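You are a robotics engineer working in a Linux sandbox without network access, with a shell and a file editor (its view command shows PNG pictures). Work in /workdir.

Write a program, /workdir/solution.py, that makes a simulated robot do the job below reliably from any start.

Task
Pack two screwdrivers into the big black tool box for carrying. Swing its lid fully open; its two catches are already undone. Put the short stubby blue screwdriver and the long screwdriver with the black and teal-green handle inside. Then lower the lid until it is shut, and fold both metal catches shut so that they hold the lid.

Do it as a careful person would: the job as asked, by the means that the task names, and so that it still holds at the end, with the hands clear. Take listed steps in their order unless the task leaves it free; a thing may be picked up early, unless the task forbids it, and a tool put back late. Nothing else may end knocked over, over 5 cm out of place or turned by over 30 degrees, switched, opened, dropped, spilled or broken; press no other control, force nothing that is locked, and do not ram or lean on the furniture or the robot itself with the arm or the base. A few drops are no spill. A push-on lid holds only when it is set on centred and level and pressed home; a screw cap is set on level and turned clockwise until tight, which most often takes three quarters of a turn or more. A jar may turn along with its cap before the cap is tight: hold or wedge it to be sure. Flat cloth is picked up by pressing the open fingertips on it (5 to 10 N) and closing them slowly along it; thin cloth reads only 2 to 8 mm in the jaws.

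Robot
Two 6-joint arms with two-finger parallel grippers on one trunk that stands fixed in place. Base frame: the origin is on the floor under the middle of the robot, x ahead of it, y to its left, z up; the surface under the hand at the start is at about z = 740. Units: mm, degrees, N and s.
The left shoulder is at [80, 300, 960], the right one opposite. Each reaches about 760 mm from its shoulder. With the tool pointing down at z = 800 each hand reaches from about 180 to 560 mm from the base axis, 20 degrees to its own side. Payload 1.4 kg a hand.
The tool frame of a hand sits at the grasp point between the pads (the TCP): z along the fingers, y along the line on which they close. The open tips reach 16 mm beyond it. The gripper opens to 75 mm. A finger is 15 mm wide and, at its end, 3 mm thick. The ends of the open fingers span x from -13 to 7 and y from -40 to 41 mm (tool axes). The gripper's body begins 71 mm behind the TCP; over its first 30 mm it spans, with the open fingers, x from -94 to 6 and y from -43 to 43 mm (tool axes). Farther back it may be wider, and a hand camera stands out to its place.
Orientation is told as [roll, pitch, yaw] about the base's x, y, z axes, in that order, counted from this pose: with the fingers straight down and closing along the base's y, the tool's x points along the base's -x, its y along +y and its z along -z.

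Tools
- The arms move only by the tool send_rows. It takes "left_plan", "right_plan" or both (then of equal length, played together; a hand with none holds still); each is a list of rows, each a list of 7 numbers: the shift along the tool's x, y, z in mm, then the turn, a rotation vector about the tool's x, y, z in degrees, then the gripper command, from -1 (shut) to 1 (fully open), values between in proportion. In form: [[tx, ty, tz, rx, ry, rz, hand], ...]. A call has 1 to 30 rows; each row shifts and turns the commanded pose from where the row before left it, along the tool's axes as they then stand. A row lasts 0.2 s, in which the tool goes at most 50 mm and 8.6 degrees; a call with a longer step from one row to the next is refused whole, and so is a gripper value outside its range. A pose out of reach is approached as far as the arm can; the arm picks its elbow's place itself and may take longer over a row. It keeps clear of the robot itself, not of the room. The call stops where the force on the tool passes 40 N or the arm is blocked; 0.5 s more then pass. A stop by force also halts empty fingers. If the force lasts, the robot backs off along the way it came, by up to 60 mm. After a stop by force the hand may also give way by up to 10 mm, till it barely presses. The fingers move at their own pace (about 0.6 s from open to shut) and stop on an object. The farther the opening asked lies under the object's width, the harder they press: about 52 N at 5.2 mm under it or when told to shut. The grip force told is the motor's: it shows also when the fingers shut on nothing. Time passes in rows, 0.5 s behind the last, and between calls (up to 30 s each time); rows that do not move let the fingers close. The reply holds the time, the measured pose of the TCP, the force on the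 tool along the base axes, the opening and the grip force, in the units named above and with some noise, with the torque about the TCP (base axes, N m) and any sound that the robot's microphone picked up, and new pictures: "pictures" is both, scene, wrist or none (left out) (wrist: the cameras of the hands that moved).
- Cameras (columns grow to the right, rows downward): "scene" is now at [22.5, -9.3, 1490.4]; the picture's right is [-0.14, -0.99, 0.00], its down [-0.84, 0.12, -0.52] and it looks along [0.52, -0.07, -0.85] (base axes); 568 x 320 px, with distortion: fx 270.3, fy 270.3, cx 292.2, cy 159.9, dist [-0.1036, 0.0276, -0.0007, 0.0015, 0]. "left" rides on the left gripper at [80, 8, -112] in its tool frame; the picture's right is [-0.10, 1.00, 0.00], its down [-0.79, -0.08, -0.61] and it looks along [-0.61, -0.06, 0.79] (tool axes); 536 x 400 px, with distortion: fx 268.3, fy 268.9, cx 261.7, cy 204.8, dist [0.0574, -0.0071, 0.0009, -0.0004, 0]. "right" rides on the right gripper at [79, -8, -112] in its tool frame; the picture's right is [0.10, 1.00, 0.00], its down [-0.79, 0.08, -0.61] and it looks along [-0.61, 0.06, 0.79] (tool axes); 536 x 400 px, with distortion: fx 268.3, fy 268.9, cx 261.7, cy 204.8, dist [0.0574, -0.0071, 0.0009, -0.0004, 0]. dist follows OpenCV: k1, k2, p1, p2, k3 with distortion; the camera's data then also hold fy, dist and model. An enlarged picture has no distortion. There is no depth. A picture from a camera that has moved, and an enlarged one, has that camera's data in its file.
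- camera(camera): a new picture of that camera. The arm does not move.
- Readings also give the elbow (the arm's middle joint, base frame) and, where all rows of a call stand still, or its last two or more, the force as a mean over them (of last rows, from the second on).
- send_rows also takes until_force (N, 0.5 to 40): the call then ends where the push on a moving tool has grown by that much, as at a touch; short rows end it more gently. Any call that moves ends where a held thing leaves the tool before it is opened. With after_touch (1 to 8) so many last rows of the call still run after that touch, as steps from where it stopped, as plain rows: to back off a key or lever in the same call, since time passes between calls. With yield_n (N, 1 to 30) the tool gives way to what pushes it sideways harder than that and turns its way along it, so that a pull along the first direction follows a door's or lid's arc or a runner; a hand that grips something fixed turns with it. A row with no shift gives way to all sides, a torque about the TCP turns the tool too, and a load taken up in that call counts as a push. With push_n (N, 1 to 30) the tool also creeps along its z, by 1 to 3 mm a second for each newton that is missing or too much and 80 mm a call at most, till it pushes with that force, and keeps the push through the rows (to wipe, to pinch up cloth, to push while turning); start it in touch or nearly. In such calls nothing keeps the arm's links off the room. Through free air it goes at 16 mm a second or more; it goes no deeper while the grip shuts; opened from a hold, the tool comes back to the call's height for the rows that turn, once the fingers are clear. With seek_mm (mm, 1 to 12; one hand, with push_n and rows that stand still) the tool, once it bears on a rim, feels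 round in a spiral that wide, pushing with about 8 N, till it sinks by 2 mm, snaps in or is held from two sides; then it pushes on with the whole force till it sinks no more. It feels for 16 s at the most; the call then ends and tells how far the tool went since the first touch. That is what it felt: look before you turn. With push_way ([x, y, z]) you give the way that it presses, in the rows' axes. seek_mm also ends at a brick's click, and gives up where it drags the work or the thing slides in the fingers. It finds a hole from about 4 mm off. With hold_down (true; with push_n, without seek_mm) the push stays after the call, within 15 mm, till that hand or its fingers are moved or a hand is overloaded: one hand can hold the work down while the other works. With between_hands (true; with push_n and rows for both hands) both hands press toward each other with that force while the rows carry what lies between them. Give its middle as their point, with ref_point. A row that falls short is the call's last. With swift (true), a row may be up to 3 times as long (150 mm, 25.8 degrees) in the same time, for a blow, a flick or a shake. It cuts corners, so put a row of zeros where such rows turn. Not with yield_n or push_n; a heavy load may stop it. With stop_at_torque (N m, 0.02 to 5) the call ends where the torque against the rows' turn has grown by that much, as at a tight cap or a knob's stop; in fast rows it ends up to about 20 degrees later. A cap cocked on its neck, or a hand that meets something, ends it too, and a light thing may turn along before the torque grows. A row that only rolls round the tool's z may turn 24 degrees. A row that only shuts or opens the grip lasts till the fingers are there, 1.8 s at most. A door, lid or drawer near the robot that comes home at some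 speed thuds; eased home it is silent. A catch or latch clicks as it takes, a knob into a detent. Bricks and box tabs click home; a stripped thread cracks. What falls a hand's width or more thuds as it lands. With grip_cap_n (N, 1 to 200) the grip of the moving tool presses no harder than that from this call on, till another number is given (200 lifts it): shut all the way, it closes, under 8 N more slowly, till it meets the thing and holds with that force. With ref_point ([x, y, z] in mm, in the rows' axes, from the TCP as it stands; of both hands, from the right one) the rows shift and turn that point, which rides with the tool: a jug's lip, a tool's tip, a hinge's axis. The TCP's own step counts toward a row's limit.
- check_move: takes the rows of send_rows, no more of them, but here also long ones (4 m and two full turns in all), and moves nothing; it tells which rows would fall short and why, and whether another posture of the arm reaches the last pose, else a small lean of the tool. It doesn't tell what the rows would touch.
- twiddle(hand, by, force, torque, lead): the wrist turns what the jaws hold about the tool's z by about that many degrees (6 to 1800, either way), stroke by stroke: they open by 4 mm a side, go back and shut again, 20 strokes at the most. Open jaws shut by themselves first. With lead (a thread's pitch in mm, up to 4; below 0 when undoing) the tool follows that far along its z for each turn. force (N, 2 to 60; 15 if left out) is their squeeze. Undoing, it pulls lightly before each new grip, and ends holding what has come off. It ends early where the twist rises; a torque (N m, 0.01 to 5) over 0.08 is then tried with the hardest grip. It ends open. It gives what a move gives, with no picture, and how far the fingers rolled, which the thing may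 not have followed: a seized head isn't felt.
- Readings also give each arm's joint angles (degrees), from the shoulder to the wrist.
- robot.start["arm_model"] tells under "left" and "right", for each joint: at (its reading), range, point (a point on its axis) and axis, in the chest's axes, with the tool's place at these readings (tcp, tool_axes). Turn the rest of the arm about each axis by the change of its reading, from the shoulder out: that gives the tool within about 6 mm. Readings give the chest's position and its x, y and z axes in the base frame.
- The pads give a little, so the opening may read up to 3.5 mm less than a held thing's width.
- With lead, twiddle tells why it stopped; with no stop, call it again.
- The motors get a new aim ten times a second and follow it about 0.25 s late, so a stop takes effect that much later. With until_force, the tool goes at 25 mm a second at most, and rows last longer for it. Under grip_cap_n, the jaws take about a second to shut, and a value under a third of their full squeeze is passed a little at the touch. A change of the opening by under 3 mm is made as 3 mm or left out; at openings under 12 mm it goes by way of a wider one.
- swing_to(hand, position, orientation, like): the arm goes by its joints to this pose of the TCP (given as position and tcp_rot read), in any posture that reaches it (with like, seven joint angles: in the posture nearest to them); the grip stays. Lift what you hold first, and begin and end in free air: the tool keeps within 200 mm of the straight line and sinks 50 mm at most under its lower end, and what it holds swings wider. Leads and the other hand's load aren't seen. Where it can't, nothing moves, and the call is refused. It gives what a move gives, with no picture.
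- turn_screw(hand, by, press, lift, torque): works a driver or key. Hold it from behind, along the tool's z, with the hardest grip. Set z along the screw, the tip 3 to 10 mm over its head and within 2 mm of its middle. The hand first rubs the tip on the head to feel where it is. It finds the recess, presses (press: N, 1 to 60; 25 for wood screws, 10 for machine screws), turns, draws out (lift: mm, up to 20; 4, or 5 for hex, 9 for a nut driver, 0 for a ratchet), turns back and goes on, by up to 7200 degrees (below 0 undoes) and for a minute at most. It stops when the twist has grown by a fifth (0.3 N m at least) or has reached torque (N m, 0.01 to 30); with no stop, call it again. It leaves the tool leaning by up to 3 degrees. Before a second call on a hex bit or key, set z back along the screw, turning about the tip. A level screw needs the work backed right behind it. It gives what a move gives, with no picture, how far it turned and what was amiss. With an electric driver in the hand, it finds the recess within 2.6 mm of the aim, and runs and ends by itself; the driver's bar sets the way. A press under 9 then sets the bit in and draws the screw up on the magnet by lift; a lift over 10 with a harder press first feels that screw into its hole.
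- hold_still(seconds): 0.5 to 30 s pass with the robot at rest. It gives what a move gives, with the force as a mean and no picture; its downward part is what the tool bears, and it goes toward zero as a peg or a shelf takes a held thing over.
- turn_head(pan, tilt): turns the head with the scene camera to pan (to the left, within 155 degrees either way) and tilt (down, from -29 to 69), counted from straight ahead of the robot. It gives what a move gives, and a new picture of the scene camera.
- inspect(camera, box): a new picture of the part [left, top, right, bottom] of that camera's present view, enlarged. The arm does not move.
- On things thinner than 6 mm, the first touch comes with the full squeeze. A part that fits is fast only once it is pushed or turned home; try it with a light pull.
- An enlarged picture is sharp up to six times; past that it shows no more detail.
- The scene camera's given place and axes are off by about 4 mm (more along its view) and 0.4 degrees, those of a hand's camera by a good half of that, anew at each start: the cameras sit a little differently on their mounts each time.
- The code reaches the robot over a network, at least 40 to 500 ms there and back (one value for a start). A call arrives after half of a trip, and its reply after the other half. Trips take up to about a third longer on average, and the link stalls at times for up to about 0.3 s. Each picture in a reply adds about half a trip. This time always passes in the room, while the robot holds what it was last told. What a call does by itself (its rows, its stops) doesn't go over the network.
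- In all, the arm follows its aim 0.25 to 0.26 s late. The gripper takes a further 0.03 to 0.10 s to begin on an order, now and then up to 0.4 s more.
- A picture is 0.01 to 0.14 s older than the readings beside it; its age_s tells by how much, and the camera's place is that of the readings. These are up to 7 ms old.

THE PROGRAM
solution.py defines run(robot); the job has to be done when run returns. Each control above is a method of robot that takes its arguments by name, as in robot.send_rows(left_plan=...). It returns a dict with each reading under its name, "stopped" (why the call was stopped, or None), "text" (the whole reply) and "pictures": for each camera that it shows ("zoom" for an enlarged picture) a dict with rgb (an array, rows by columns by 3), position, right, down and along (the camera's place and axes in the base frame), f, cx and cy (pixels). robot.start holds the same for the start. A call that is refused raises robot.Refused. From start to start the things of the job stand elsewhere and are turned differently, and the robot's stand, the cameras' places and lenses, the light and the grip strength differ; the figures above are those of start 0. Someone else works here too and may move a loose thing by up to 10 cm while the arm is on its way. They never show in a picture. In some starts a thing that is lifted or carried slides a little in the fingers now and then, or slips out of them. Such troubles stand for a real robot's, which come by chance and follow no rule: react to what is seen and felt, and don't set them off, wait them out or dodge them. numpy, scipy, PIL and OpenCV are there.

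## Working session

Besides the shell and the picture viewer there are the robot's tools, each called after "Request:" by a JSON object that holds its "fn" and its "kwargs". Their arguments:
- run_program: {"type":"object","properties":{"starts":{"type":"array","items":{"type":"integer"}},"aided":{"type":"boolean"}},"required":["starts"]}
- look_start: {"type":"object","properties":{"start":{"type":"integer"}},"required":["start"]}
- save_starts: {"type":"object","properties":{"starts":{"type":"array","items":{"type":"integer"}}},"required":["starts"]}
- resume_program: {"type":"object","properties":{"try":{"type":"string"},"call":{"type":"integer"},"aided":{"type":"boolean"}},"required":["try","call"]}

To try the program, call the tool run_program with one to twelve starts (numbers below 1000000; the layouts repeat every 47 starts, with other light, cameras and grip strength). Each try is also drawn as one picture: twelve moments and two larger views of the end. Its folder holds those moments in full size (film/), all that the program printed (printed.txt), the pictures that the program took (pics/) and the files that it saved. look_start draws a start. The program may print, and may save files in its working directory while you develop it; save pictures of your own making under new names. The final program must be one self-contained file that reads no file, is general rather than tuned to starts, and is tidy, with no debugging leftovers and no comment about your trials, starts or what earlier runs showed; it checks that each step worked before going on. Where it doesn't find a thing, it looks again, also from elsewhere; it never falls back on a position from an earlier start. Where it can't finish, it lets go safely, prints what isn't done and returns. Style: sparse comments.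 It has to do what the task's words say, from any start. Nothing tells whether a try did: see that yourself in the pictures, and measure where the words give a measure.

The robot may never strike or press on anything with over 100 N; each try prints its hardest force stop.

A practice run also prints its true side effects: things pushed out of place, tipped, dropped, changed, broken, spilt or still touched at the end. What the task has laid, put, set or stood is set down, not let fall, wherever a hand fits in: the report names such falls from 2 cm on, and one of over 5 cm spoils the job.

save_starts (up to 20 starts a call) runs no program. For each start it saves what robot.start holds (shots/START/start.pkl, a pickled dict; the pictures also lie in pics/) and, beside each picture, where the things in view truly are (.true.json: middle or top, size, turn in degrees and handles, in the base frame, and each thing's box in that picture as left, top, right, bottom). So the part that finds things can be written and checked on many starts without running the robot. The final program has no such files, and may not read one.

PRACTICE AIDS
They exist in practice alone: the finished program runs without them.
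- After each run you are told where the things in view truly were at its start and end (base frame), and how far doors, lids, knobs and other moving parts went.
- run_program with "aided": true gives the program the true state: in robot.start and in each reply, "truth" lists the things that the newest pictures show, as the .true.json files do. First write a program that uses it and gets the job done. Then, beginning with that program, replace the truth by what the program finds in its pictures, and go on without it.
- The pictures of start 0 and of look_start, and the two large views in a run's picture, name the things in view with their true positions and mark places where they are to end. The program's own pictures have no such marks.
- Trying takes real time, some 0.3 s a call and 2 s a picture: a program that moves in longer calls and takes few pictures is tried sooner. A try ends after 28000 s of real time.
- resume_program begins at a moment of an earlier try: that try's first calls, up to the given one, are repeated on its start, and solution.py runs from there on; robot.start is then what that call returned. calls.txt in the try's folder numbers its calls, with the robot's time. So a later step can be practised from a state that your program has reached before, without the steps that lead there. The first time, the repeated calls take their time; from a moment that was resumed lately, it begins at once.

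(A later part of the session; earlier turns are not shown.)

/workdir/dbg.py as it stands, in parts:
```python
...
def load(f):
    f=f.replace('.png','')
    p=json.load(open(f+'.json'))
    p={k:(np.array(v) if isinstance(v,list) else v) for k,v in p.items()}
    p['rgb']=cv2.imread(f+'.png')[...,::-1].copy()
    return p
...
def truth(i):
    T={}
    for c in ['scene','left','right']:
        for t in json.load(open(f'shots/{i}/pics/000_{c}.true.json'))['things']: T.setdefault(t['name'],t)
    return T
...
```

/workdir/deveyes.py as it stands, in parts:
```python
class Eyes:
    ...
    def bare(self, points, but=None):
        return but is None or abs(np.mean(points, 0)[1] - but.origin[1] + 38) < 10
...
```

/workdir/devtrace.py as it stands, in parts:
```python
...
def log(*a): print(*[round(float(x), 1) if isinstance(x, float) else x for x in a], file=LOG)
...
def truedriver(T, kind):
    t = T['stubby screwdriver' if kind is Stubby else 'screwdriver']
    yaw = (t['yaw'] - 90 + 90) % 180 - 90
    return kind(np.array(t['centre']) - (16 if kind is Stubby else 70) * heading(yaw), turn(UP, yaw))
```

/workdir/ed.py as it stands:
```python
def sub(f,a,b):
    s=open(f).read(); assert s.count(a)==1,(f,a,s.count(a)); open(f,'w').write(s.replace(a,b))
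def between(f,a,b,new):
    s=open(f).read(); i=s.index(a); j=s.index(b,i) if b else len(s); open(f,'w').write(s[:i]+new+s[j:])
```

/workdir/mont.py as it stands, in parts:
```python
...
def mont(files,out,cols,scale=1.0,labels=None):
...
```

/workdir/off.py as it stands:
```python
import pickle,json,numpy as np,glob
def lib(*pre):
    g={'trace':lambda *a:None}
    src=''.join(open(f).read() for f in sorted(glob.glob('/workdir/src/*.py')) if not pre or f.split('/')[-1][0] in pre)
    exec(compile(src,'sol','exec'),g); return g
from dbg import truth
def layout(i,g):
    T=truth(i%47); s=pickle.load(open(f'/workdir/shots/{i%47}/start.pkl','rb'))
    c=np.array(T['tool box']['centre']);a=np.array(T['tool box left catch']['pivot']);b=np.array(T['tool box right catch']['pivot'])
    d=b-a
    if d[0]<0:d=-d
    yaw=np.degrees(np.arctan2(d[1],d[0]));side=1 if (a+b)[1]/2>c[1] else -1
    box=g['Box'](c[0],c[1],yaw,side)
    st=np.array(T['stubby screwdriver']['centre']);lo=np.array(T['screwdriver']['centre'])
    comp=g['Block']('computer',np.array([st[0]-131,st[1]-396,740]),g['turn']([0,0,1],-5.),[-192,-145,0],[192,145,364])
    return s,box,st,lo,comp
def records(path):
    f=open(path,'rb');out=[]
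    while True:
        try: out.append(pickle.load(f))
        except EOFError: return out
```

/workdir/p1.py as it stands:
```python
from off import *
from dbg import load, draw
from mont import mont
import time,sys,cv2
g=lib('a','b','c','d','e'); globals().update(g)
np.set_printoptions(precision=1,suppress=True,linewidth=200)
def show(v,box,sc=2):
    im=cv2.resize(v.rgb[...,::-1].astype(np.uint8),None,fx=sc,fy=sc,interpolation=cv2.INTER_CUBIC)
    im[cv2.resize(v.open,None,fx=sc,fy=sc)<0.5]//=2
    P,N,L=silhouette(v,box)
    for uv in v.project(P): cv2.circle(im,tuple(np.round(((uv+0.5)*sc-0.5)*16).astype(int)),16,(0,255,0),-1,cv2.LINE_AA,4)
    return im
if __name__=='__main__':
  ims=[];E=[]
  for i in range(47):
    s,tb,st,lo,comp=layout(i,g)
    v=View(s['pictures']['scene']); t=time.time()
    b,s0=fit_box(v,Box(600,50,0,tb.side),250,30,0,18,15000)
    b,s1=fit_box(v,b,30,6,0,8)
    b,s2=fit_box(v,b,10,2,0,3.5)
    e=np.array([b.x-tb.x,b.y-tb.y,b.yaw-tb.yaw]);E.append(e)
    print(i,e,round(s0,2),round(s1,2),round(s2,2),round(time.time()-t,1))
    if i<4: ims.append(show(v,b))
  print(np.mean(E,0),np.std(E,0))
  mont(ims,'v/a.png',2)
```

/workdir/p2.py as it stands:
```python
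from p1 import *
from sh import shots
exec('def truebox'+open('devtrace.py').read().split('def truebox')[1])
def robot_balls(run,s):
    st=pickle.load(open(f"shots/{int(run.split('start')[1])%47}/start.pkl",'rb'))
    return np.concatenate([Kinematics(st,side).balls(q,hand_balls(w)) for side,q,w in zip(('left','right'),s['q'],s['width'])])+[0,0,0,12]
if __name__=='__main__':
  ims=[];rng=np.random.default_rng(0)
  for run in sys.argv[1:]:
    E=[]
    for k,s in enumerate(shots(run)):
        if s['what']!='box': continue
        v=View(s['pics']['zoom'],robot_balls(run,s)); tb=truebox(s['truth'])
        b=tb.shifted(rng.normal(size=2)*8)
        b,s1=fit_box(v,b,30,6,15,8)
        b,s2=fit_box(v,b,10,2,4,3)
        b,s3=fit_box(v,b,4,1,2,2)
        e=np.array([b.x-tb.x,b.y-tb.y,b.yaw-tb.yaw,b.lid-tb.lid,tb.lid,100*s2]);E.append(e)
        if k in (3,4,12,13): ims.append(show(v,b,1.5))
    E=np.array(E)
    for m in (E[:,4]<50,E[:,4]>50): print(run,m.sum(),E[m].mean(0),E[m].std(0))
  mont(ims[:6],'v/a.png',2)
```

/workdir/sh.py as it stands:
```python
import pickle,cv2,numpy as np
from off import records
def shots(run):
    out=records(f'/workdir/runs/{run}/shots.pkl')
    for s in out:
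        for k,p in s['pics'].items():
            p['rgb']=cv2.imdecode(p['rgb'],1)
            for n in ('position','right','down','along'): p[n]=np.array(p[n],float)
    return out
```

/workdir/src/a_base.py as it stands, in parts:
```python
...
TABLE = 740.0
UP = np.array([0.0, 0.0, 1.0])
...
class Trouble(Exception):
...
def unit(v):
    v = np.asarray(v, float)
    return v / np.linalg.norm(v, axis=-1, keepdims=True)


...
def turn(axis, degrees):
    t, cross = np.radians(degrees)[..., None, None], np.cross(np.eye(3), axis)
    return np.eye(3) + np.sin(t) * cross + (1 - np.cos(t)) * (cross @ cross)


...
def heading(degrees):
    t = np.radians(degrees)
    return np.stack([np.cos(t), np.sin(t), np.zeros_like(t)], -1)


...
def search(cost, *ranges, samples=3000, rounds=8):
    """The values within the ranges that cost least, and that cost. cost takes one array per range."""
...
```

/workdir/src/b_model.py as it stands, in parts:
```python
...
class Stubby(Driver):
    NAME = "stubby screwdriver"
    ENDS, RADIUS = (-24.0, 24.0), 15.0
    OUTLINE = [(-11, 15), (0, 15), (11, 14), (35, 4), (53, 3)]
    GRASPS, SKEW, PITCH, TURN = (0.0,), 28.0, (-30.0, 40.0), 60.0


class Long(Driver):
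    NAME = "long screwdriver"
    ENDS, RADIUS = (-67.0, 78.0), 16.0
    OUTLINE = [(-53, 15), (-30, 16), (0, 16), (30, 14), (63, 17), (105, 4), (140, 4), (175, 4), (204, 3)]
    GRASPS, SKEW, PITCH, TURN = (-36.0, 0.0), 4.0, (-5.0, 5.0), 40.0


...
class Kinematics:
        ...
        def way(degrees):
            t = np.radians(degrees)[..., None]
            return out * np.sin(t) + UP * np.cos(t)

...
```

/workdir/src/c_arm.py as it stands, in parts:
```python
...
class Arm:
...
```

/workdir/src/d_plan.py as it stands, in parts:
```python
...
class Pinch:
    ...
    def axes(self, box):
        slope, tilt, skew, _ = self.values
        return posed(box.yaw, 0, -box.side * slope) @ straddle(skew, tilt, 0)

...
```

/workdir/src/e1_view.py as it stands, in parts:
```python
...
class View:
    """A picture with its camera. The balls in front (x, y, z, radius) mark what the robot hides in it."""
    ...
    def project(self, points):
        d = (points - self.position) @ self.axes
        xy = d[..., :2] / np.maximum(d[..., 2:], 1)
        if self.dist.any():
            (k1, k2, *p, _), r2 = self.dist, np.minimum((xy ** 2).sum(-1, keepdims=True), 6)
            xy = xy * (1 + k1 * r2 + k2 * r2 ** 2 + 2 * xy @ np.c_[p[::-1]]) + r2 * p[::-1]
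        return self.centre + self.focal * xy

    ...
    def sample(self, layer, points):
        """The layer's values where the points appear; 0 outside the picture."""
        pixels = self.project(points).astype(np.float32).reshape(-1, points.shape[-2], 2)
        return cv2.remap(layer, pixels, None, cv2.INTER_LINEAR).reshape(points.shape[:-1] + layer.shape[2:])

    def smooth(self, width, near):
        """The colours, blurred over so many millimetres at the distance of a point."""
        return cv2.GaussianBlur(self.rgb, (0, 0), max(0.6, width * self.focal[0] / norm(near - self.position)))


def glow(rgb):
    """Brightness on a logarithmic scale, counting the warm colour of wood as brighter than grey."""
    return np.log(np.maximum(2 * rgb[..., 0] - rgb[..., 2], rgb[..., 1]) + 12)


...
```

View /workdir/v/a.png

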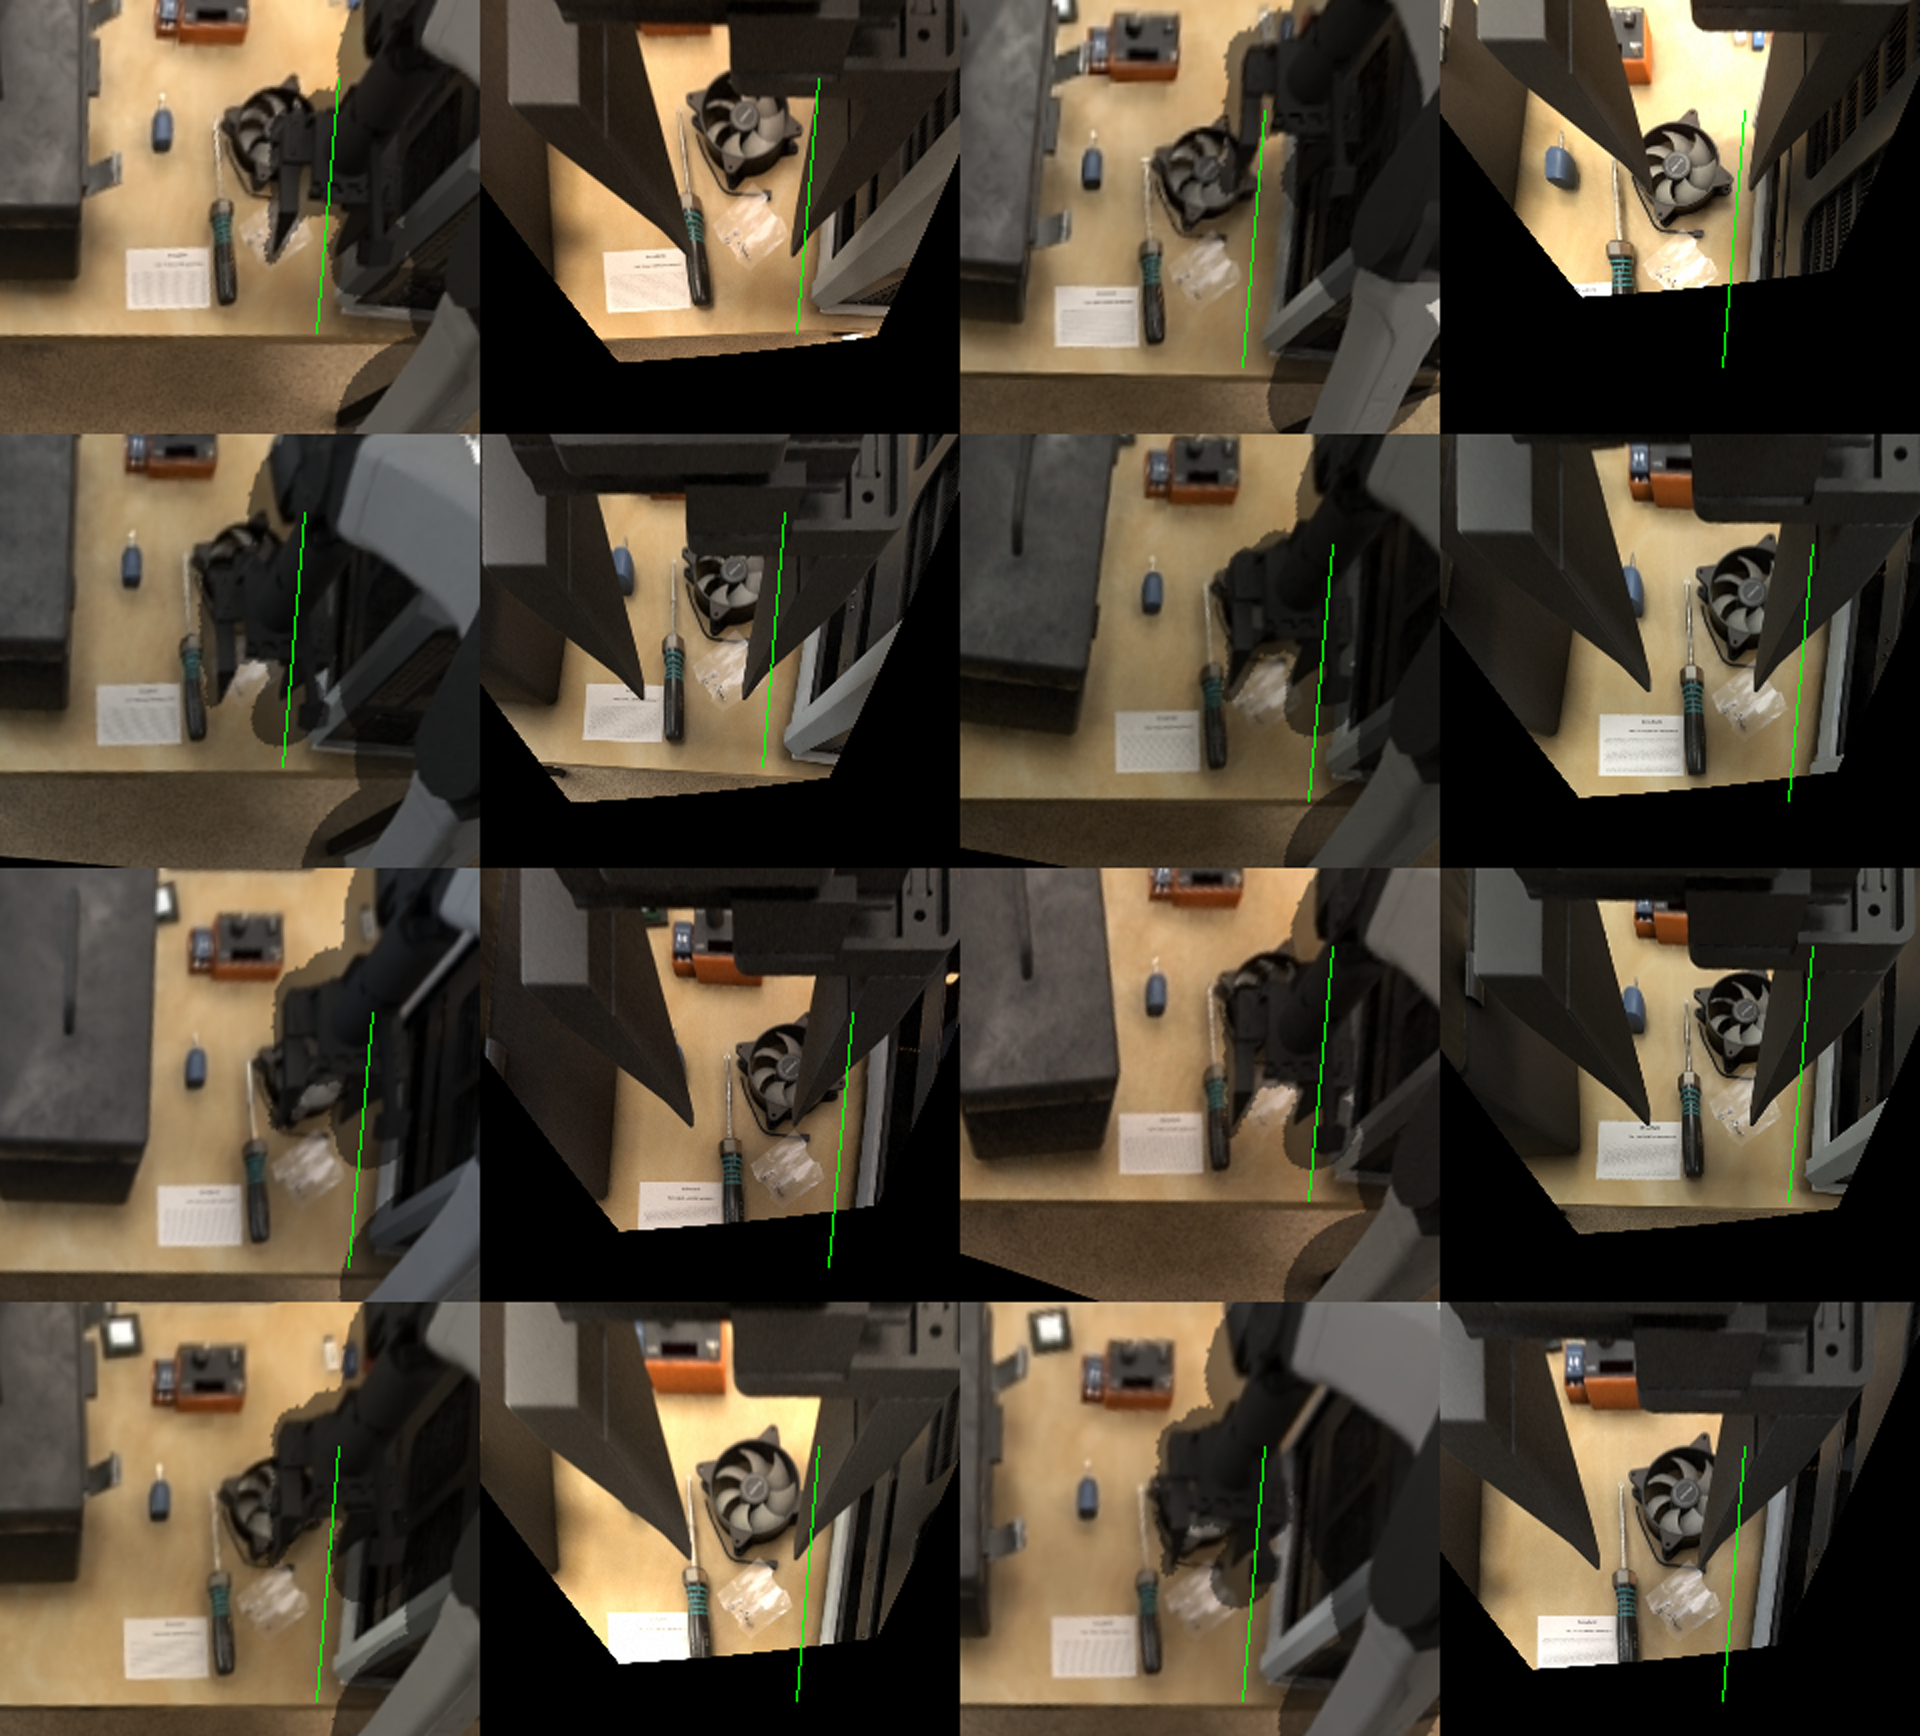

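Request:
{"fn": "save_starts", "kwargs": {"starts": [47,48,49,50,51,52,53,54,55,56,57,58,59,60,61,62,63,64,65,66]}}

```text
shots/47: start.pkl, pics/000_scene.true.json, pics/000_right.true.json, pics/000_left.true.json
shots/48: start.pkl, pics/000_scene.true.json, pics/000_right.true.json, pics/000_left.true.json
shots/49: start.pkl, pics/000_scene.true.json, pics/000_right.true.json, pics/000_left.true.json
shots/50: start.pkl, pics/000_scene.true.json, pics/000_right.true.json, pics/000_left.true.json
shots/51: start.pkl, pics/000_scene.true.json, pics/000_right.true.json, pics/000_left.true.json
shots/52: start.pkl, pics/000_scene.true.json, pics/000_right.true.json, pics/000_left.true.json
shots/53: start.pkl, pics/000_scene.true.json, pics/000_right.true.json, pics/000_left.true.json
shots/54: start.pkl, pics/000_scene.true.json, pics/000_right.true.json, pics/000_left.true.json
shots/55: start.pkl, pics/000_scene.true.json, pics/000_right.true.json, pics/000_left.true.json
shots/56: start.pkl, pics/000_scene.true.json, pics/000_right.true.json, pics/000_left.true.json
shots/57: start.pkl, pics/000_scene.true.json, pics/000_right.true.json, pics/000_left.true.json
shots/58: start.pkl, pics/000_scene.true.json, pics/000_right.true.json, pics/000_left.true.json
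shots/59: start.pkl, pics/000_scene.true.json, pics/000_right.true.json, pics/000_left.true.json
shots/60: start.pkl, pics/000_scene.true.json, pics/000_right.true.json, pics/000_left.true.json
shots/61: start.pkl, pics/000_scene.true.json, pics/000_right.true.json, pics/000_left.true.json
shots/62: start.pkl, pics/000_scene.true.json, pics/000_right.true.json, pics/000_left.true.json
shots/63: start.pkl, pics/000_scene.true.json, pics/000_right.true.json, pics/000_left.true.json
shots/64: start.pkl, pics/000_scene.true.json, pics/000_right.true.json, pics/000_left.true.json
shots/65: start.pkl, pics/000_scene.true.json, pics/000_right.true.json, pics/000_left.true.json
shots/66: start.pkl, pics/000_scene.true.json, pics/000_right.true.json, pics/000_left.true.json
```

Request:
{"fn": "save_starts", "kwargs": {"starts": [67,68,69,70,71,72,73,74,75,76,77,78,79,80,81,82,83,84,85,86]}}

```text
shots/67: start.pkl, pics/000_scene.true.json, pics/000_right.true.json, pics/000_left.true.json
shots/68: start.pkl, pics/000_scene.true.json, pics/000_right.true.json, pics/000_left.true.json
shots/69: start.pkl, pics/000_scene.true.json, pics/000_right.true.json, pics/000_left.true.json
shots/70: start.pkl, pics/000_scene.true.json, pics/000_right.true.json, pics/000_left.true.json
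shots/71: start.pkl, pics/000_scene.true.json, pics/000_right.true.json, pics/000_left.true.json
shots/72: start.pkl, pics/000_scene.true.json, pics/000_right.true.json, pics/000_left.true.json
shots/73: start.pkl, pics/000_scene.true.json, pics/000_right.true.json, pics/000_left.true.json
shots/74: start.pkl, pics/000_scene.true.json, pics/000_right.true.json, pics/000_left.true.json
shots/75: start.pkl, pics/000_scene.true.json, pics/000_right.true.json, pics/000_left.true.json
shots/76: start.pkl, pics/000_scene.true.json, pics/000_right.true.json, pics/000_left.true.json
shots/77: start.pkl, pics/000_scene.true.json, pics/000_right.true.json, pics/000_left.true.json
shots/78: start.pkl, pics/000_scene.true.json, pics/000_right.true.json, pics/000_left.true.json
shots/79: start.pkl, pics/000_scene.true.json, pics/000_right.true.json, pics/000_left.true.json
shots/80: start.pkl, pics/000_scene.true.json, pics/000_right.true.json, pics/000_left.true.json
shots/81: start.pkl, pics/000_scene.true.json, pics/000_right.true.json, pics/000_left.true.json
shots/82: start.pkl, pics/000_scene.true.json, pics/000_right.true.json, pics/000_left.true.json
shots/83: start.pkl, pics/000_scene.true.json, pics/000_right.true.json, pics/000_left.true.json
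shots/84: start.pkl, pics/000_scene.true.json, pics/000_right.true.json, pics/000_left.true.json
shots/85: start.pkl, pics/000_scene.true.json, pics/000_right.true.json, pics/000_left.true.json
shots/86: start.pkl, pics/000_scene.true.json, pics/000_right.true.json, pics/000_left.true.json
```

Request:
{"fn": "save_starts", "kwargs": {"starts": [87,88,89,90,91,92,93]}}

```text
shots/87: start.pkl, pics/000_scene.true.json, pics/000_right.true.json, pics/000_left.true.json
shots/88: start.pkl, pics/000_scene.true.json, pics/000_right.true.json, pics/000_left.true.json
shots/89: start.pkl, pics/000_scene.true.json, pics/000_right.true.json, pics/000_left.true.json
shots/90: start.pkl, pics/000_scene.true.json, pics/000_right.true.json, pics/000_left.true.json
shots/91: start.pkl, pics/000_scene.true.json, pics/000_right.true.json, pics/000_left.true.json
shots/92: start.pkl, pics/000_scene.true.json, pics/000_right.true.json, pics/000_left.true.json
shots/93: start.pkl, pics/000_scene.true.json, pics/000_right.true.json, pics/000_left.true.json
```

```bash
cd /workdir; python - <<'EOF'
from ed import *
sub('off.py',"T=truth(i%47); s=pickle.load(open(f'/workdir/shots/{i%47}/start.pkl','rb'))","import os\n    if not os.path.exists(f'/workdir/shots/{i}'): i%=47\n    T=truth(i); s=pickle.load(open(f'/workdir/shots/{i}/start.pkl','rb'))")
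EOF
cat >> src/e1_view.py <<'EOF'


def tint(rgb):
    """A colour apart from its brightness: red and blue against green, on a logarithmic scale."""
    logs = np.log(rgb + 10)
    return logs[..., ::2] - logs[..., 1:2]


class TableMap:
    """Where the table's top shows bare in a view, within this range of x and y."""
    CELL = 3.0

    def __init__(self, view, low, high):
        self.low = np.array(low, float)
        x, y = np.mgrid[low[0]:high[0]:self.CELL, low[1]:high[1]:self.CELL]
        cells = np.dstack([x, y, np.full_like(x, TABLE)])
        rgb = view.sample(view.smooth(1.5, cells.mean((0, 1))), cells)
        self.seen = view.sample(view.open, cells) > 0.99
        warm = self.seen & (rgb[..., 0] > 1.2 * rgb[..., 2] + 10) & (rgb[..., 1] > 0.65 * rgb[..., 0])
        if warm.sum() < 100:
            raise Trouble("the table is not in view")
        self.wood = np.median(rgb[warm & (rgb[..., 1] >= np.median(rgb[warm][:, 1]))], 0)
        self.bare = self.seen & self.like_wood(rgb)

    def like_wood(self, rgb):
        red, blue = np.moveaxis(tint(rgb) - tint(self.wood), -1, 0)
        return (np.abs(red) < 0.2) & (blue < 0.16) & (blue > -0.3) & (rgb[..., 1] > 0.4 * self.wood[1])
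EOF
cat > p7.py <<'EOF'
from p2 import *
ims=[];R=[]
for i in range(94):
    s,tb,st,lo,comp=layout(i,g)
    a=Arm(type('R',(),{'start':s}),'right')
    v=View(s['pictures']['right'])
    m=TableMap(v,a.p[:2]+[-90,-300],a.p[:2]+[60,120])
    share=m.bare.sum(0)/np.maximum(m.seen.sum(0),10)
    y=m.low[1]+m.CELL*np.argmax(share>0.4)
    R.append((i,y-(st[1]-242),a.p[0],a.p[1]-(st[1]-242),share[np.argmax(share>0.4):][:8].max()))
    x,yy=np.mgrid[a.p[0]-90:a.p[0]+60:3.,a.p[1]-300:a.p[1]+120:3.]
    im=v.sample(v.rgb,np.dstack([x,yy,0*x+TABLE]))[...,::-1].astype(np.uint8)
    im=np.concatenate([im,im*0+m.bare[...,None]*np.uint8(255)],0); im[:,np.argmax(share>0.4)]=(0,255,0)
    ims.append(im[::-1,::-1])
R=np.array(R); o=np.argsort(R[:,1]); print(R[o[:6]],R[o[-6:]],R[:,1].mean(),R[:,1].std(),R[:,3].min(),R[:,3].max(),sep='\n')
mont([ims[k] for k in list(o[:6])+list(o[-6:])],'v/a.png',6,2)
EOF
OMP_NUM_THREADS=1 python p7.py
```

```text
[[  59.  -154.3  397.5   79.7    0.5]
 [  49.  -125.4  389.1  108.6    0.4]
 [   2.  -122.1  388.8  108.9    0.4]
 [  47.  -113.5  398.1   84.5    0.5]
 [   0.  -111.4  397.8   83.6    0.4]
 [  51.  -102.   398.8   84.     0.4]]
[[ 68.  -23.7 399.7 132.3   1. ]
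 [  4.  -23.7 398.9  84.3   1. ]
 [ 20.  -22.8 397.4  79.2   1. ]
 [ 75.  -22.4 397.9  82.6   1. ]
 [ 41.  -22.1 397.9  82.9   1. ]
 [ 21.  -21.5 399.4 134.5   1. ]]
-39.70531914893616
25.788734003317973
32.10000000000002
134.5
```

View /workdir/v/a.png

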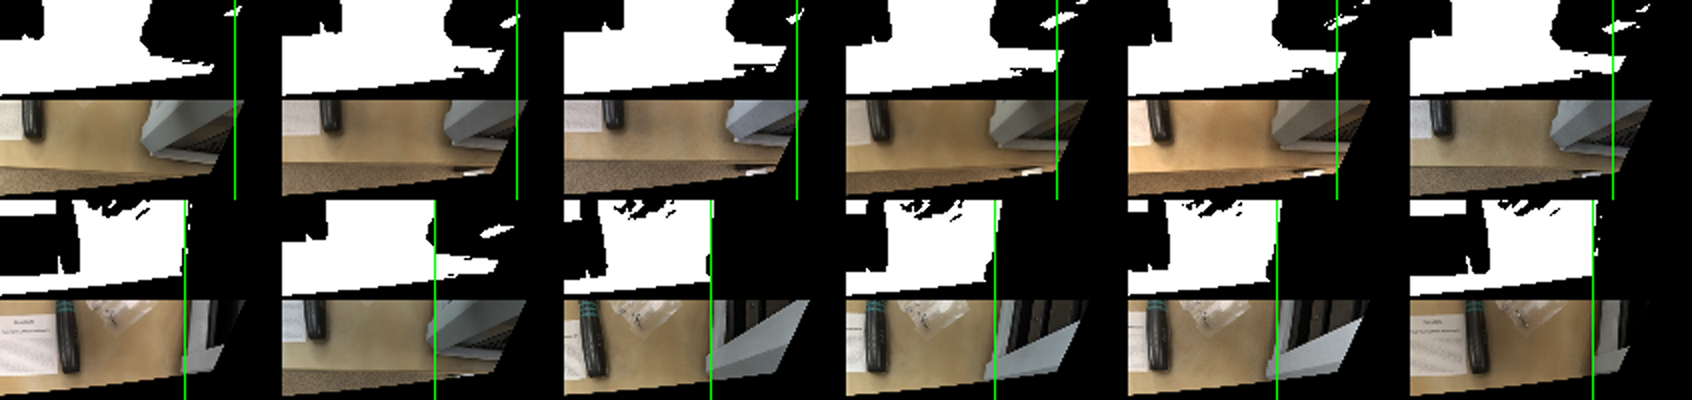

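```bash
cd /workdir; sed -i 's/a.p\[:2\]+\[-90,-300\],a.p\[:2\]+\[60,120\]/a.p[:2]+[20,-300],a.p[:2]+[140,120]/; s/a.p\[0\]-90:a.p\[0\]+60/a.p[0]+20:a.p[0]+140/; s/share>0.4/share>0.3/g; s/m.bare.sum(0)\/np.maximum(m.seen.sum(0),10)/m.bare.mean(0)/' p7.py; OMP_NUM_THREADS=1 python p7.py
cat > p8.py <<'EOF'
from p2 import *
rows=[]
for run in '024_start17 024_start27 024_start45 024_start39 024_start3 024_start10 023_start2 023_start11'.split():
    S=shots(run)
    for s in [s for s in S if s['what']=='drivers'][:1]+[s for s in S if s['what'].startswith('sight')]:
        v=View(list(s['pics'].values())[0])
        rgb=cv2.GaussianBlur(v.rgb,(0,0),1.5); t=tint(rgb)
        blue=t[...,1]-t[...,0]; 
        rows.append((run,s['what'],v,blue,t))
ims=[]
for run,what,v,blue,t in rows[:10]:
    m=np.median(t.reshape(-1,2),0)
    a=np.clip(np.dstack([t[...,1]*3,-(t[...,0]+np.maximum(t[...,1],0)*1.0)*2,0*blue])*255,0,255).astype(np.uint8)
    ims+= [v.rgb[...,::-1].astype(np.uint8),a]
mont(ims,'v/b.png',4,0.8)
EOF
OMP_NUM_THREADS=1 python p8.py
```

```text
[[  47.  -137.5  398.1   84.5    0.7]
 [   0.  -117.4  397.8   83.6    0.6]
 [  38.  -114.7  393.5   83.3    0.4]
 [  42.  -100.5  397.4   82.5    0.6]
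 [  85.   -98.7  393.2   81.3    0.7]
 [  18.   -95.8  397.5   81.2    0.7]]
[[  4.  -26.7 398.9  84.3   0.7]
 [ 20.  -25.8 397.4  79.2   0.8]
 [ 77.  -24.4 396.9 131.6   1. ]
 [ 51.  -24.  398.8  84.    0.7]
 [ 31.  -21.  394.3 132.    1. ]
 [ 30.  -20.9 397.1 132.1   1. ]]
-46.8223404255319
22.46603182610962
32.10000000000002
134.5
```

View /workdir/v/b.png

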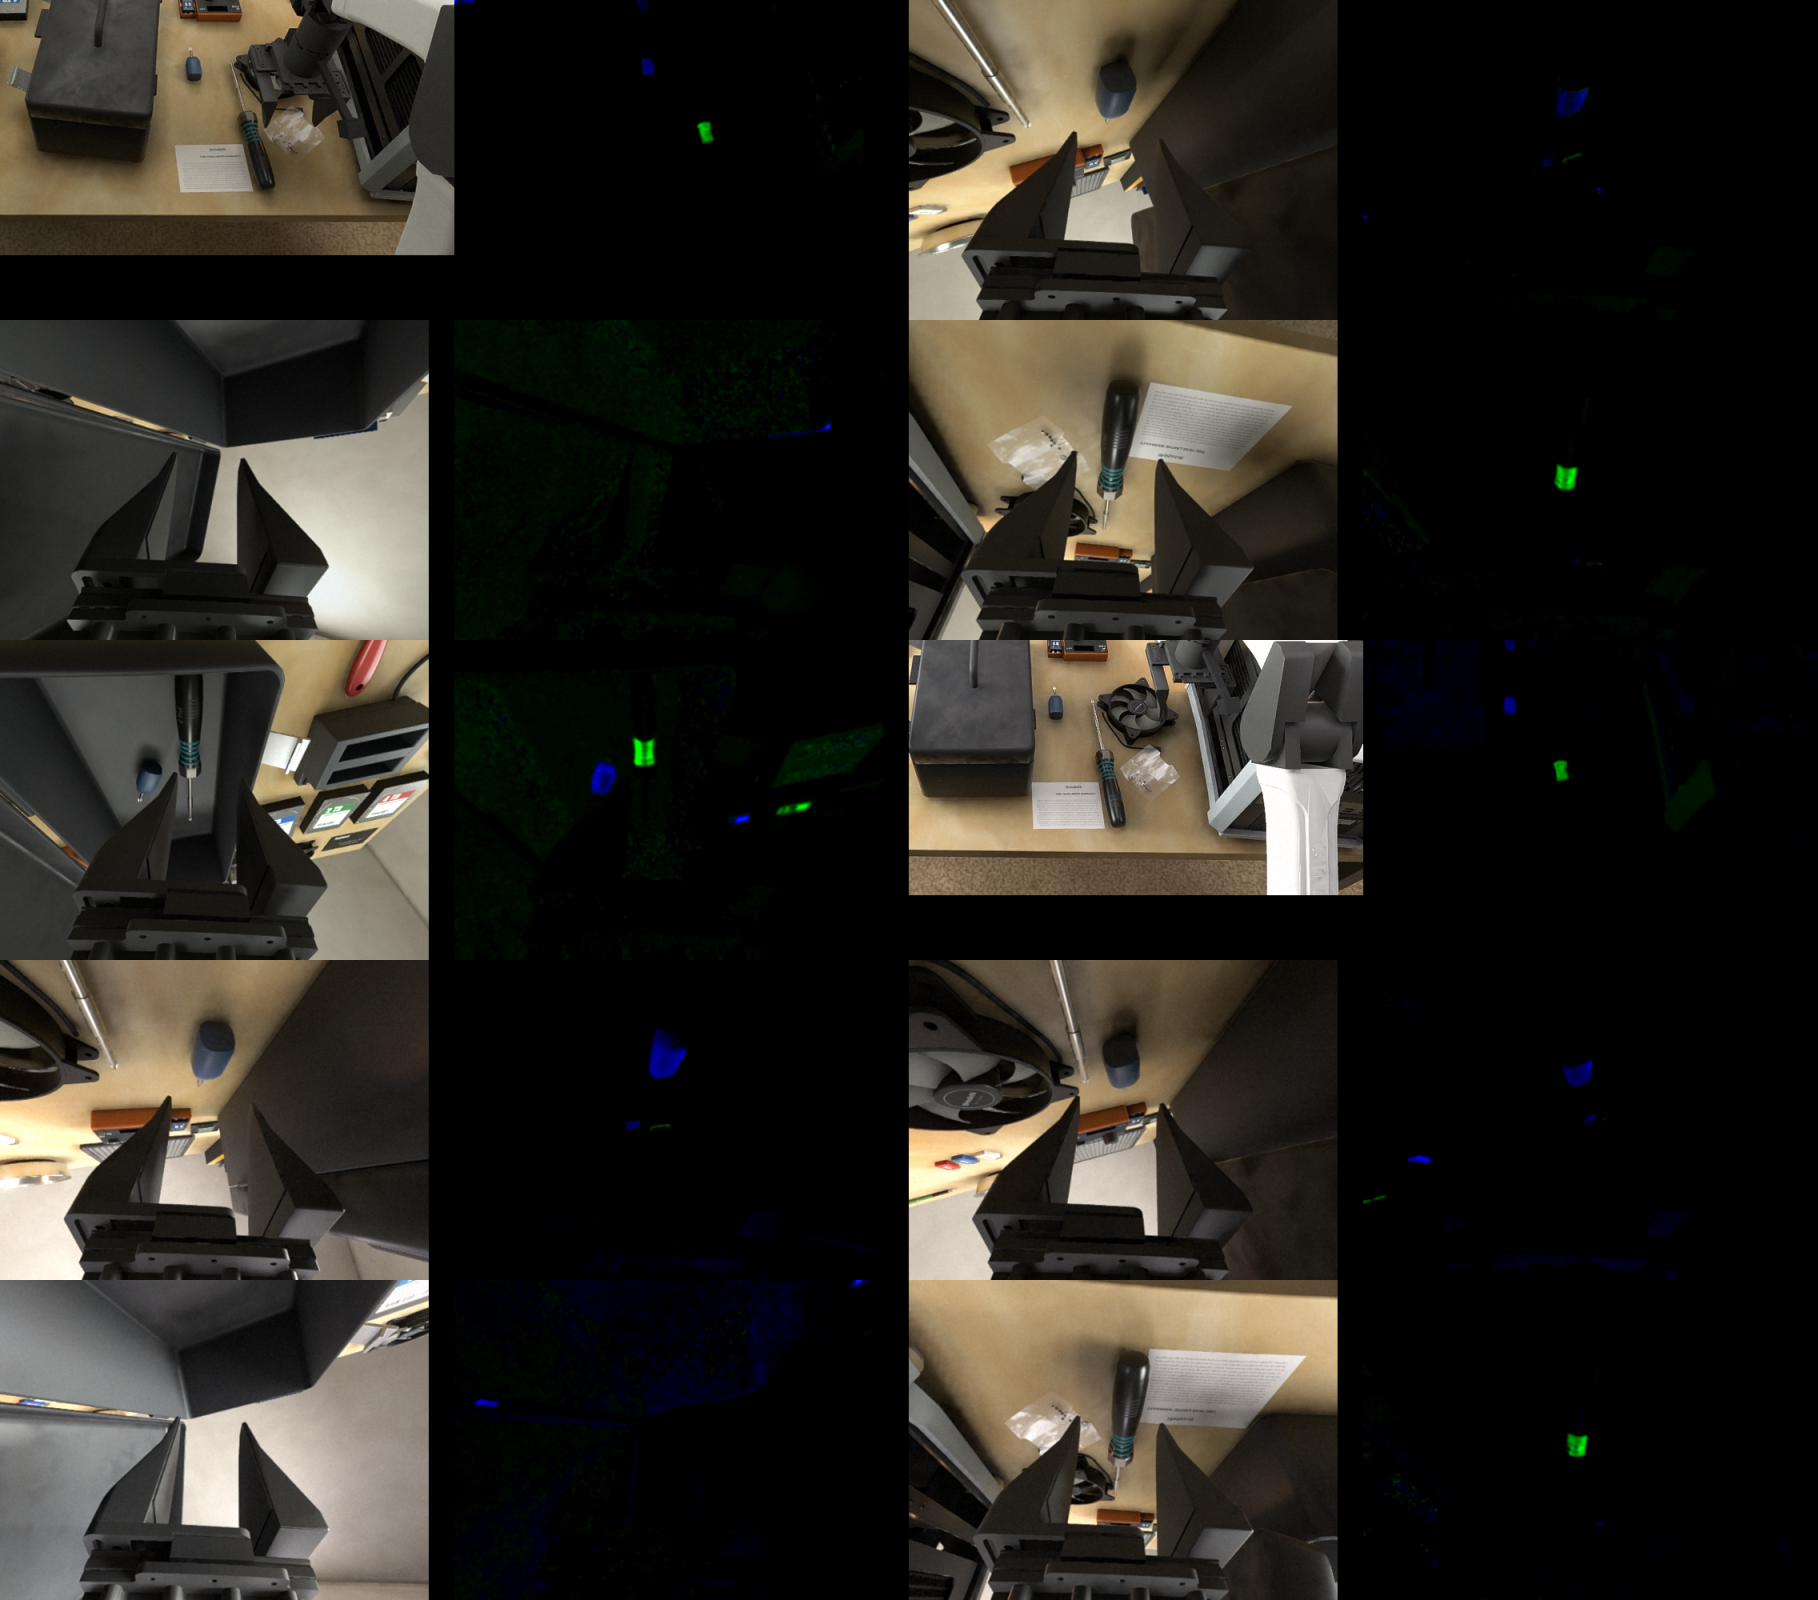

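View /workdir/v/a.png

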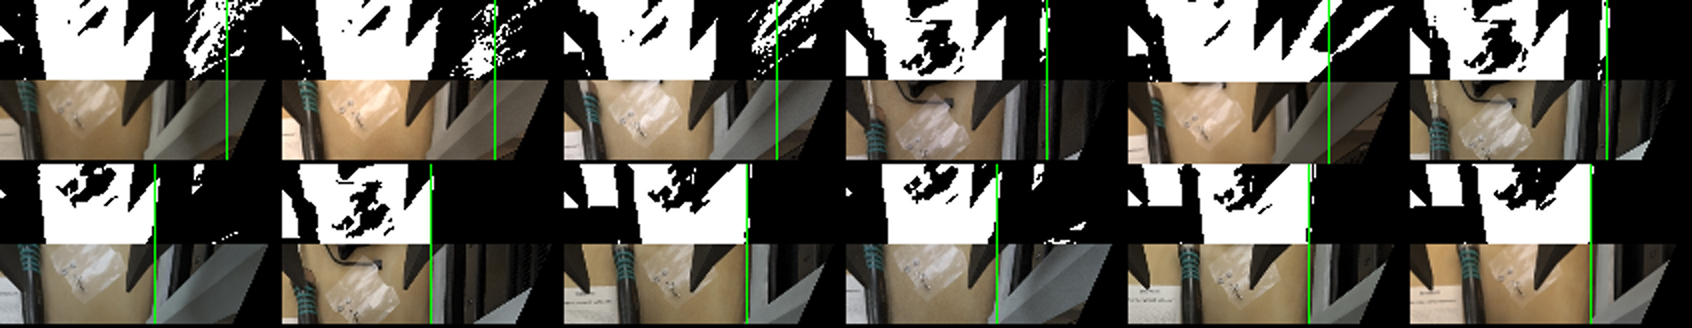

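```bash
cd /workdir; cat > p7.py <<'EOF'
from p2 import *
D=[]
for i in range(94):
    s,tb,st,lo,comp=layout(i,g)
    a=Arm(type('R',(),{'start':s}),'right')
    v=View(s['pictures']['right'])
    m=TableMap(v,a.p[:2]+[20,-300],a.p[:2]+[140,120])
    x,yy=np.mgrid[a.p[0]+20:a.p[0]+140:3.,a.p[1]-300:a.p[1]+120:3.]
    rgb=v.sample(v.smooth(1.5,a.p*[1,1,0]+TABLE*UP),np.dstack([x,yy,0*x+TABLE]))
    D.append((i,m,rgb,st[1]-242))
for bl in (0.16,0.12,0.09):
  for br in (0.4,0.5,0.6):
    for op in (1,4):
        R=[]
        for i,m,rgb,y0 in D:
            red, blue = np.moveaxis(tint(rgb) - tint(m.wood), -1, 0)
            bare=(np.abs(red) < 0.2) & (blue < bl) & (blue > -0.3) & (rgb[..., 1] > br * m.wood[1])
            bare=ndimage.binary_opening(bare,np.ones((op,op)))
            R.append(m.low[1]+3*np.argmax(bare.mean(0)>0.3)-y0)
        R=np.array(R); print(bl,br,op,np.sort(R)[[0,1,2,47,-3,-2,-1]],R.std().round(1),np.argsort(R)[[0,1,-2,-1]])
EOF
OMP_NUM_THREADS=1 python p7.py
```

```text
0.16 0.4 1 [-137.5 -114.7 -114.4  -39.7  -24.   -21.   -20.9] 22.4 [47 38 31 30]
0.16 0.4 4 [-131.5 -100.5  -99.4  -37.8  -21.7  -21.   -20.9] 17.0 [47 42 31 30]
0.16 0.5 1 [-85.  -82.4 -76.3 -34.8 -21.4 -18.  -17.9] 11.3 [82 74 31 30]
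0.16 0.5 4 [-68.7 -51.6 -50.6 -34.3 -18.4 -18.  -17.9] 8.4 [85 62 31 30]
0.16 0.6 1 [-50.5 -48.2 -45.6 -31.3 -15.  -14.9 -14.5] 8.0 [76 90 30 47]
0.16 0.6 4 [-50.5 -45.6 -45.2 -30.6 -12.4  -9.7  -8.7] 8.4 [76 62 38 85]
0.12 0.4 1 [-82.1 -81.2 -79.9 -37.4 -20.9 -20.7 -18.7] 12.0 [ 1 35 85 38]
0.12 0.4 4 [-54.2 -53.6 -51.6 -36.6 -20.9 -20.7 -18.7] 7.4 [90 29 85 38]
0.12 0.5 1 [-51.6 -51.2 -50.6 -34.3 -18.7 -18.  -17.9] 7.5 [62 90 31 30]
0.12 0.5 4 [-50.6 -50.5 -48.6 -33.8 -18.  -17.9 -11.7] 7.8 [29 76 30 85]
0.12 0.6 1 [-50.5 -48.2 -45.6 -30.7 -14.9 -14.5  -9.7] 8.1 [76 90 47 38]
0.12 0.6 4 [-50.5 -45.6 -45.2 -30.6 -12.4  -9.7  -8.7] 8.3 [76 62 38 85]
0.09 0.4 1 [-82.1 -78.2 -54.2 -36.6 -20.9 -18.7 -17.7] 9.9 [ 1 35 38 85]
0.09 0.4 4 [-54.2 -53.6 -51.  -35.3 -20.5 -18.7 -17.7] 7.5 [90 29 38 85]
0.09 0.5 1 [-51.2 -50.6 -50.5 -33.8 -18.  -17.9 -17.7] 7.6 [90 29 30 85]
0.09 0.5 4 [-50.6 -50.5 -48.6 -33.7 -18.  -17.9 -11.7] 7.8 [29 76 30 85]
0.09 0.6 1 [-50.5 -48.2 -45.6 -30.7 -14.5  -9.7  -8.7] 8.3 [76 90 38 85]
0.09 0.6 4 [-47.5 -45.6 -45.2 -30.6 -12.4  -9.7  -8.7] 8.2 [76 62 38 85]
```

```bash
cd /workdir; python - <<'EOF'
from ed import *
sub('src/e1_view.py','(blue < 0.16) & (blue > -0.3) & (rgb[..., 1] > 0.4 *','(blue < 0.12) & (blue > -0.3) & (rgb[..., 1] > 0.5 *')
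EOF
cat >> src/e1_view.py <<'EOF'


def handle_outline(kind, origin, way, eye):
    """Points of a handle's outline as seen from the eye, with their outward normals. Works on stacks."""
    place, radius = np.array(kind.PROFILE, float).T
    sides = np.arange(place[0], place[-1] + 0.1, (place[-1] - place[0]) / kind.STATIONS)
    ends = np.arange(30, 151, 20)
    along = np.r_[sides, sides, [place[0]] * len(ends), [place[-1]] * len(ends)]
    around = np.radians(np.r_[0 * sides, 0 * sides + 180, -ends, ends])[:, None]
    centres = origin[:, None] + along[:, None] * way[:, None]
    ray = unit(centres - eye)
    across = unit(np.cross(way[:, None], ray))
    normals = np.cos(around) * across + np.sin(around) * np.cross(ray, across)
    radial = unit(normals - (normals @ way[:, :, None]) * way[:, None])
    return centres + (np.interp(along, place, radius)[:, None] - 5) * radial + 5 * normals, normals
EOF
python - <<'EOF'
from ed import *
sub('src/b_model.py','''    GRASPS, SKEW, PITCH, TURN = (0.0,), 28.0''','''    PROFILE, STATIONS = [(-19, 14), (-12, 16), (8, 16), (19, 13)], 8
    GRASPS, SKEW, PITCH, TURN = (0.0,), 28.0''')
sub('src/b_model.py','''    GRASPS, SKEW, PITCH, TURN = (-36.0, 0.0)''','''    PROFILE, STATIONS = [(-62, 13), (-45, 16), (-10, 16), (25, 13), (45, 13), (62, 17), (73, 16)], 16
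    GRASPS, SKEW, PITCH, TURN = (-36.0, 0.0)''')
EOF
cat > p9.py <<'EOF'
from p2 import *
def fit0(v,kind,d0,width,shift,yaw):
    layer=glow(v.smooth(width/2,d0.origin))
    def cost(x,y,a):
        P,N=handle_outline(kind,d0.origin+np.c_[x,y,0*x],heading(d0.yaw+a),v.position)
        return -np.tanh(v.sample(layer,P+width*N)-v.sample(layer,P-width*N)).mean(1)
    (x,y,a),c=search(cost,(-shift,shift),(-shift,shift),(-yaw,yaw),samples=1000,rounds=6)
    return kind(d0.origin+[x,y,0],turn(UP,d0.yaw+a)),-c
def crop(v,d,size=300,half=None):
    kind=type(d); P,N=handle_outline(kind,d.origin[None],d.axes[None,:,0],v.position); uv=v.project(P[0])
    c=(uv.min(0)+uv.max(0))/2; h=(uv.max(0)-uv.min(0)).max()*(0.8 if kind is Long else 1.1); sc=size/(2*h)
    im=cv2.warpAffine(v.rgb[...,::-1].astype(np.uint8),np.array([[sc,0,size/2-sc*c[0]],[0,sc,size/2-sc*c[1]]]),(size,size),flags=cv2.INTER_CUBIC)
    for p in list(uv)+list(v.project(d.origin+np.array([[kind.OUTLINE[-1][0]]])*d.axes[:,0])): cv2.circle(im,tuple(np.round(((p-c)*sc+size/2)*16).astype(int)),20,(0,255,0),-1,cv2.LINE_AA,4)
    return im
if __name__=='__main__':
  ims=[]
  for run in '024_start17 024_start27 024_start45 024_start39 024_start3 024_start10'.split():
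    S=shots(run)
    for kind in Stubby,Long:
        for s in [s for s in S if s['what']=='drivers'][:1]+[s for s in S if s['what']=='sight '+kind.NAME][:1]:
            v=View(list(s['pics'].values())[0]); t=truedriver(s['truth'],kind)
            d,c=fit0(v,kind,t,5,25,10); d,c=fit0(v,kind,d,2,5,8)
            rgb=v.sample(v.smooth(2,d.origin),d.origin+np.array([[-5],[5]] if kind is Stubby else [[25],[35],[45]])*d.axes[:,0]+8*UP).mean(0)
            print(run,s['what'][:7],kind.NAME[:4],d.origin-t.origin,round(d.yaw-t.yaw,1),round(c,2),rgb,tint(rgb).round(2)*100)
            ims.append(crop(v,d))
  mont([ims[4*j+i] for i in range(4) for j in range(6)],'v/a.png',6)
EOF
OMP_NUM_THREADS=1 python p9.py
```

```text
024_start17 drivers stub [4.2 5.9 0. ] -0.9 0.7 [ 79.5  89.8 101.9] [-11.  11.]
024_start17 sight s stub [-3.1  2.7  0. ] 0.7 0.62 [61.7 67.4 73.2] [-8.  7.]
024_start17 drivers long [5.6 6.9 0. ] -0.2 0.51 [39.1 54.9 51.2] [-28.  -6.]
024_start17 sight l long [-1.9 -1.1  0. ] -1.1 0.58 [74.2 99.7 96.9] [-26.  -3.]
024_start27 drivers stub [6.8 2.2 0. ] 0.4 0.68 [70.6 79.  94.1] [-10.  16.]
024_start27 sight s stub [ 8.1 14.   0. ] 10.1 0.49 [63.8 71.  85. ] [-9. 16.]
024_start27 drivers long [8.6 4.9 0. ] -0.6 0.57 [49.2 68.1 68. ] [-28.  -0.]
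024_start27 sight l long [2.6 9.3 0. ] 1.2 0.5 [60.8 78.4 79.3] [-22.   1.]
024_start45 drivers stub [-4.2 -1.   0. ] -0.6 0.68 [ 81.   91.1 103.9] [-11.  12.]
024_start45 sight s stub [-10.3  -2.2   0. ] 4.6 0.61 [67.2 78.7 92.5] [-14.  14.]
024_start45 drivers long [-1.4  0.3  0. ] -0.3 0.6 [50.1 70.5 67.8] [-29.  -3.]
024_start45 sight l long [-10.5  -5.3   0. ] 3.0 0.37 [66.5 87.1 85.8] [-24.  -1.]
024_start39 drivers stub [-1.9  1.   0. ] -0.7 0.68 [ 93.3  99.3 112.8] [-6. 12.]
024_start39 sight s stub [0.6 4.9 0. ] -1.7 0.69 [78.7 86.2 98.6] [-8. 12.]
024_start39 drivers long [-0.3  1.7  0. ] 0.0 0.56 [54.6 71.5 67.6] [-23.  -5.]
024_start39 sight l long [-9.7 -0.1  0. ] -1.3 0.46 [71.2 82.2 79.2] [-13.  -3.]
024_start3 drivers stub [-6.8 -6.6  0. ] -0.7 0.68 [ 83.1  95.  110.6] [-12.  14.]
024_start3 sight s stub [-15.2  -4.3   0. ] 3.5 0.64 [65.8 74.5 84.5] [-11.  11.]
024_start3 drivers long [-4.1 -6.1  0. ] -0.2 0.56 [52.7 72.5 69.8] [-27.  -3.]
024_start3 sight l long [-20.3  -8.8   0. ] 4.6 0.35 [79.3 98.8 94.1] [-20.  -4.]
024_start10 drivers stub [-5.2 -5.3  0. ] -1.5 0.69 [ 91.9 103.  120.8] [-10.  15.]
024_start10 sight s stub [-10.7   1.4   0. ] 0.5 0.61 [63.6 70.8 82.6] [-9. 14.]
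024_start10 drivers long [-0.9 -5.4  0. ] 0.0 0.57 [60.5 82.6 80.7] [-27.  -2.]Traceback (most recent call last):
  File "/workdir/p9.py", line 26, in <module>
    mont([ims[4*j+i] for i in range(4) for j in range(6)],'v/a.png',6)
          ~~~^^^^^^^
IndexError: list index out of range
```

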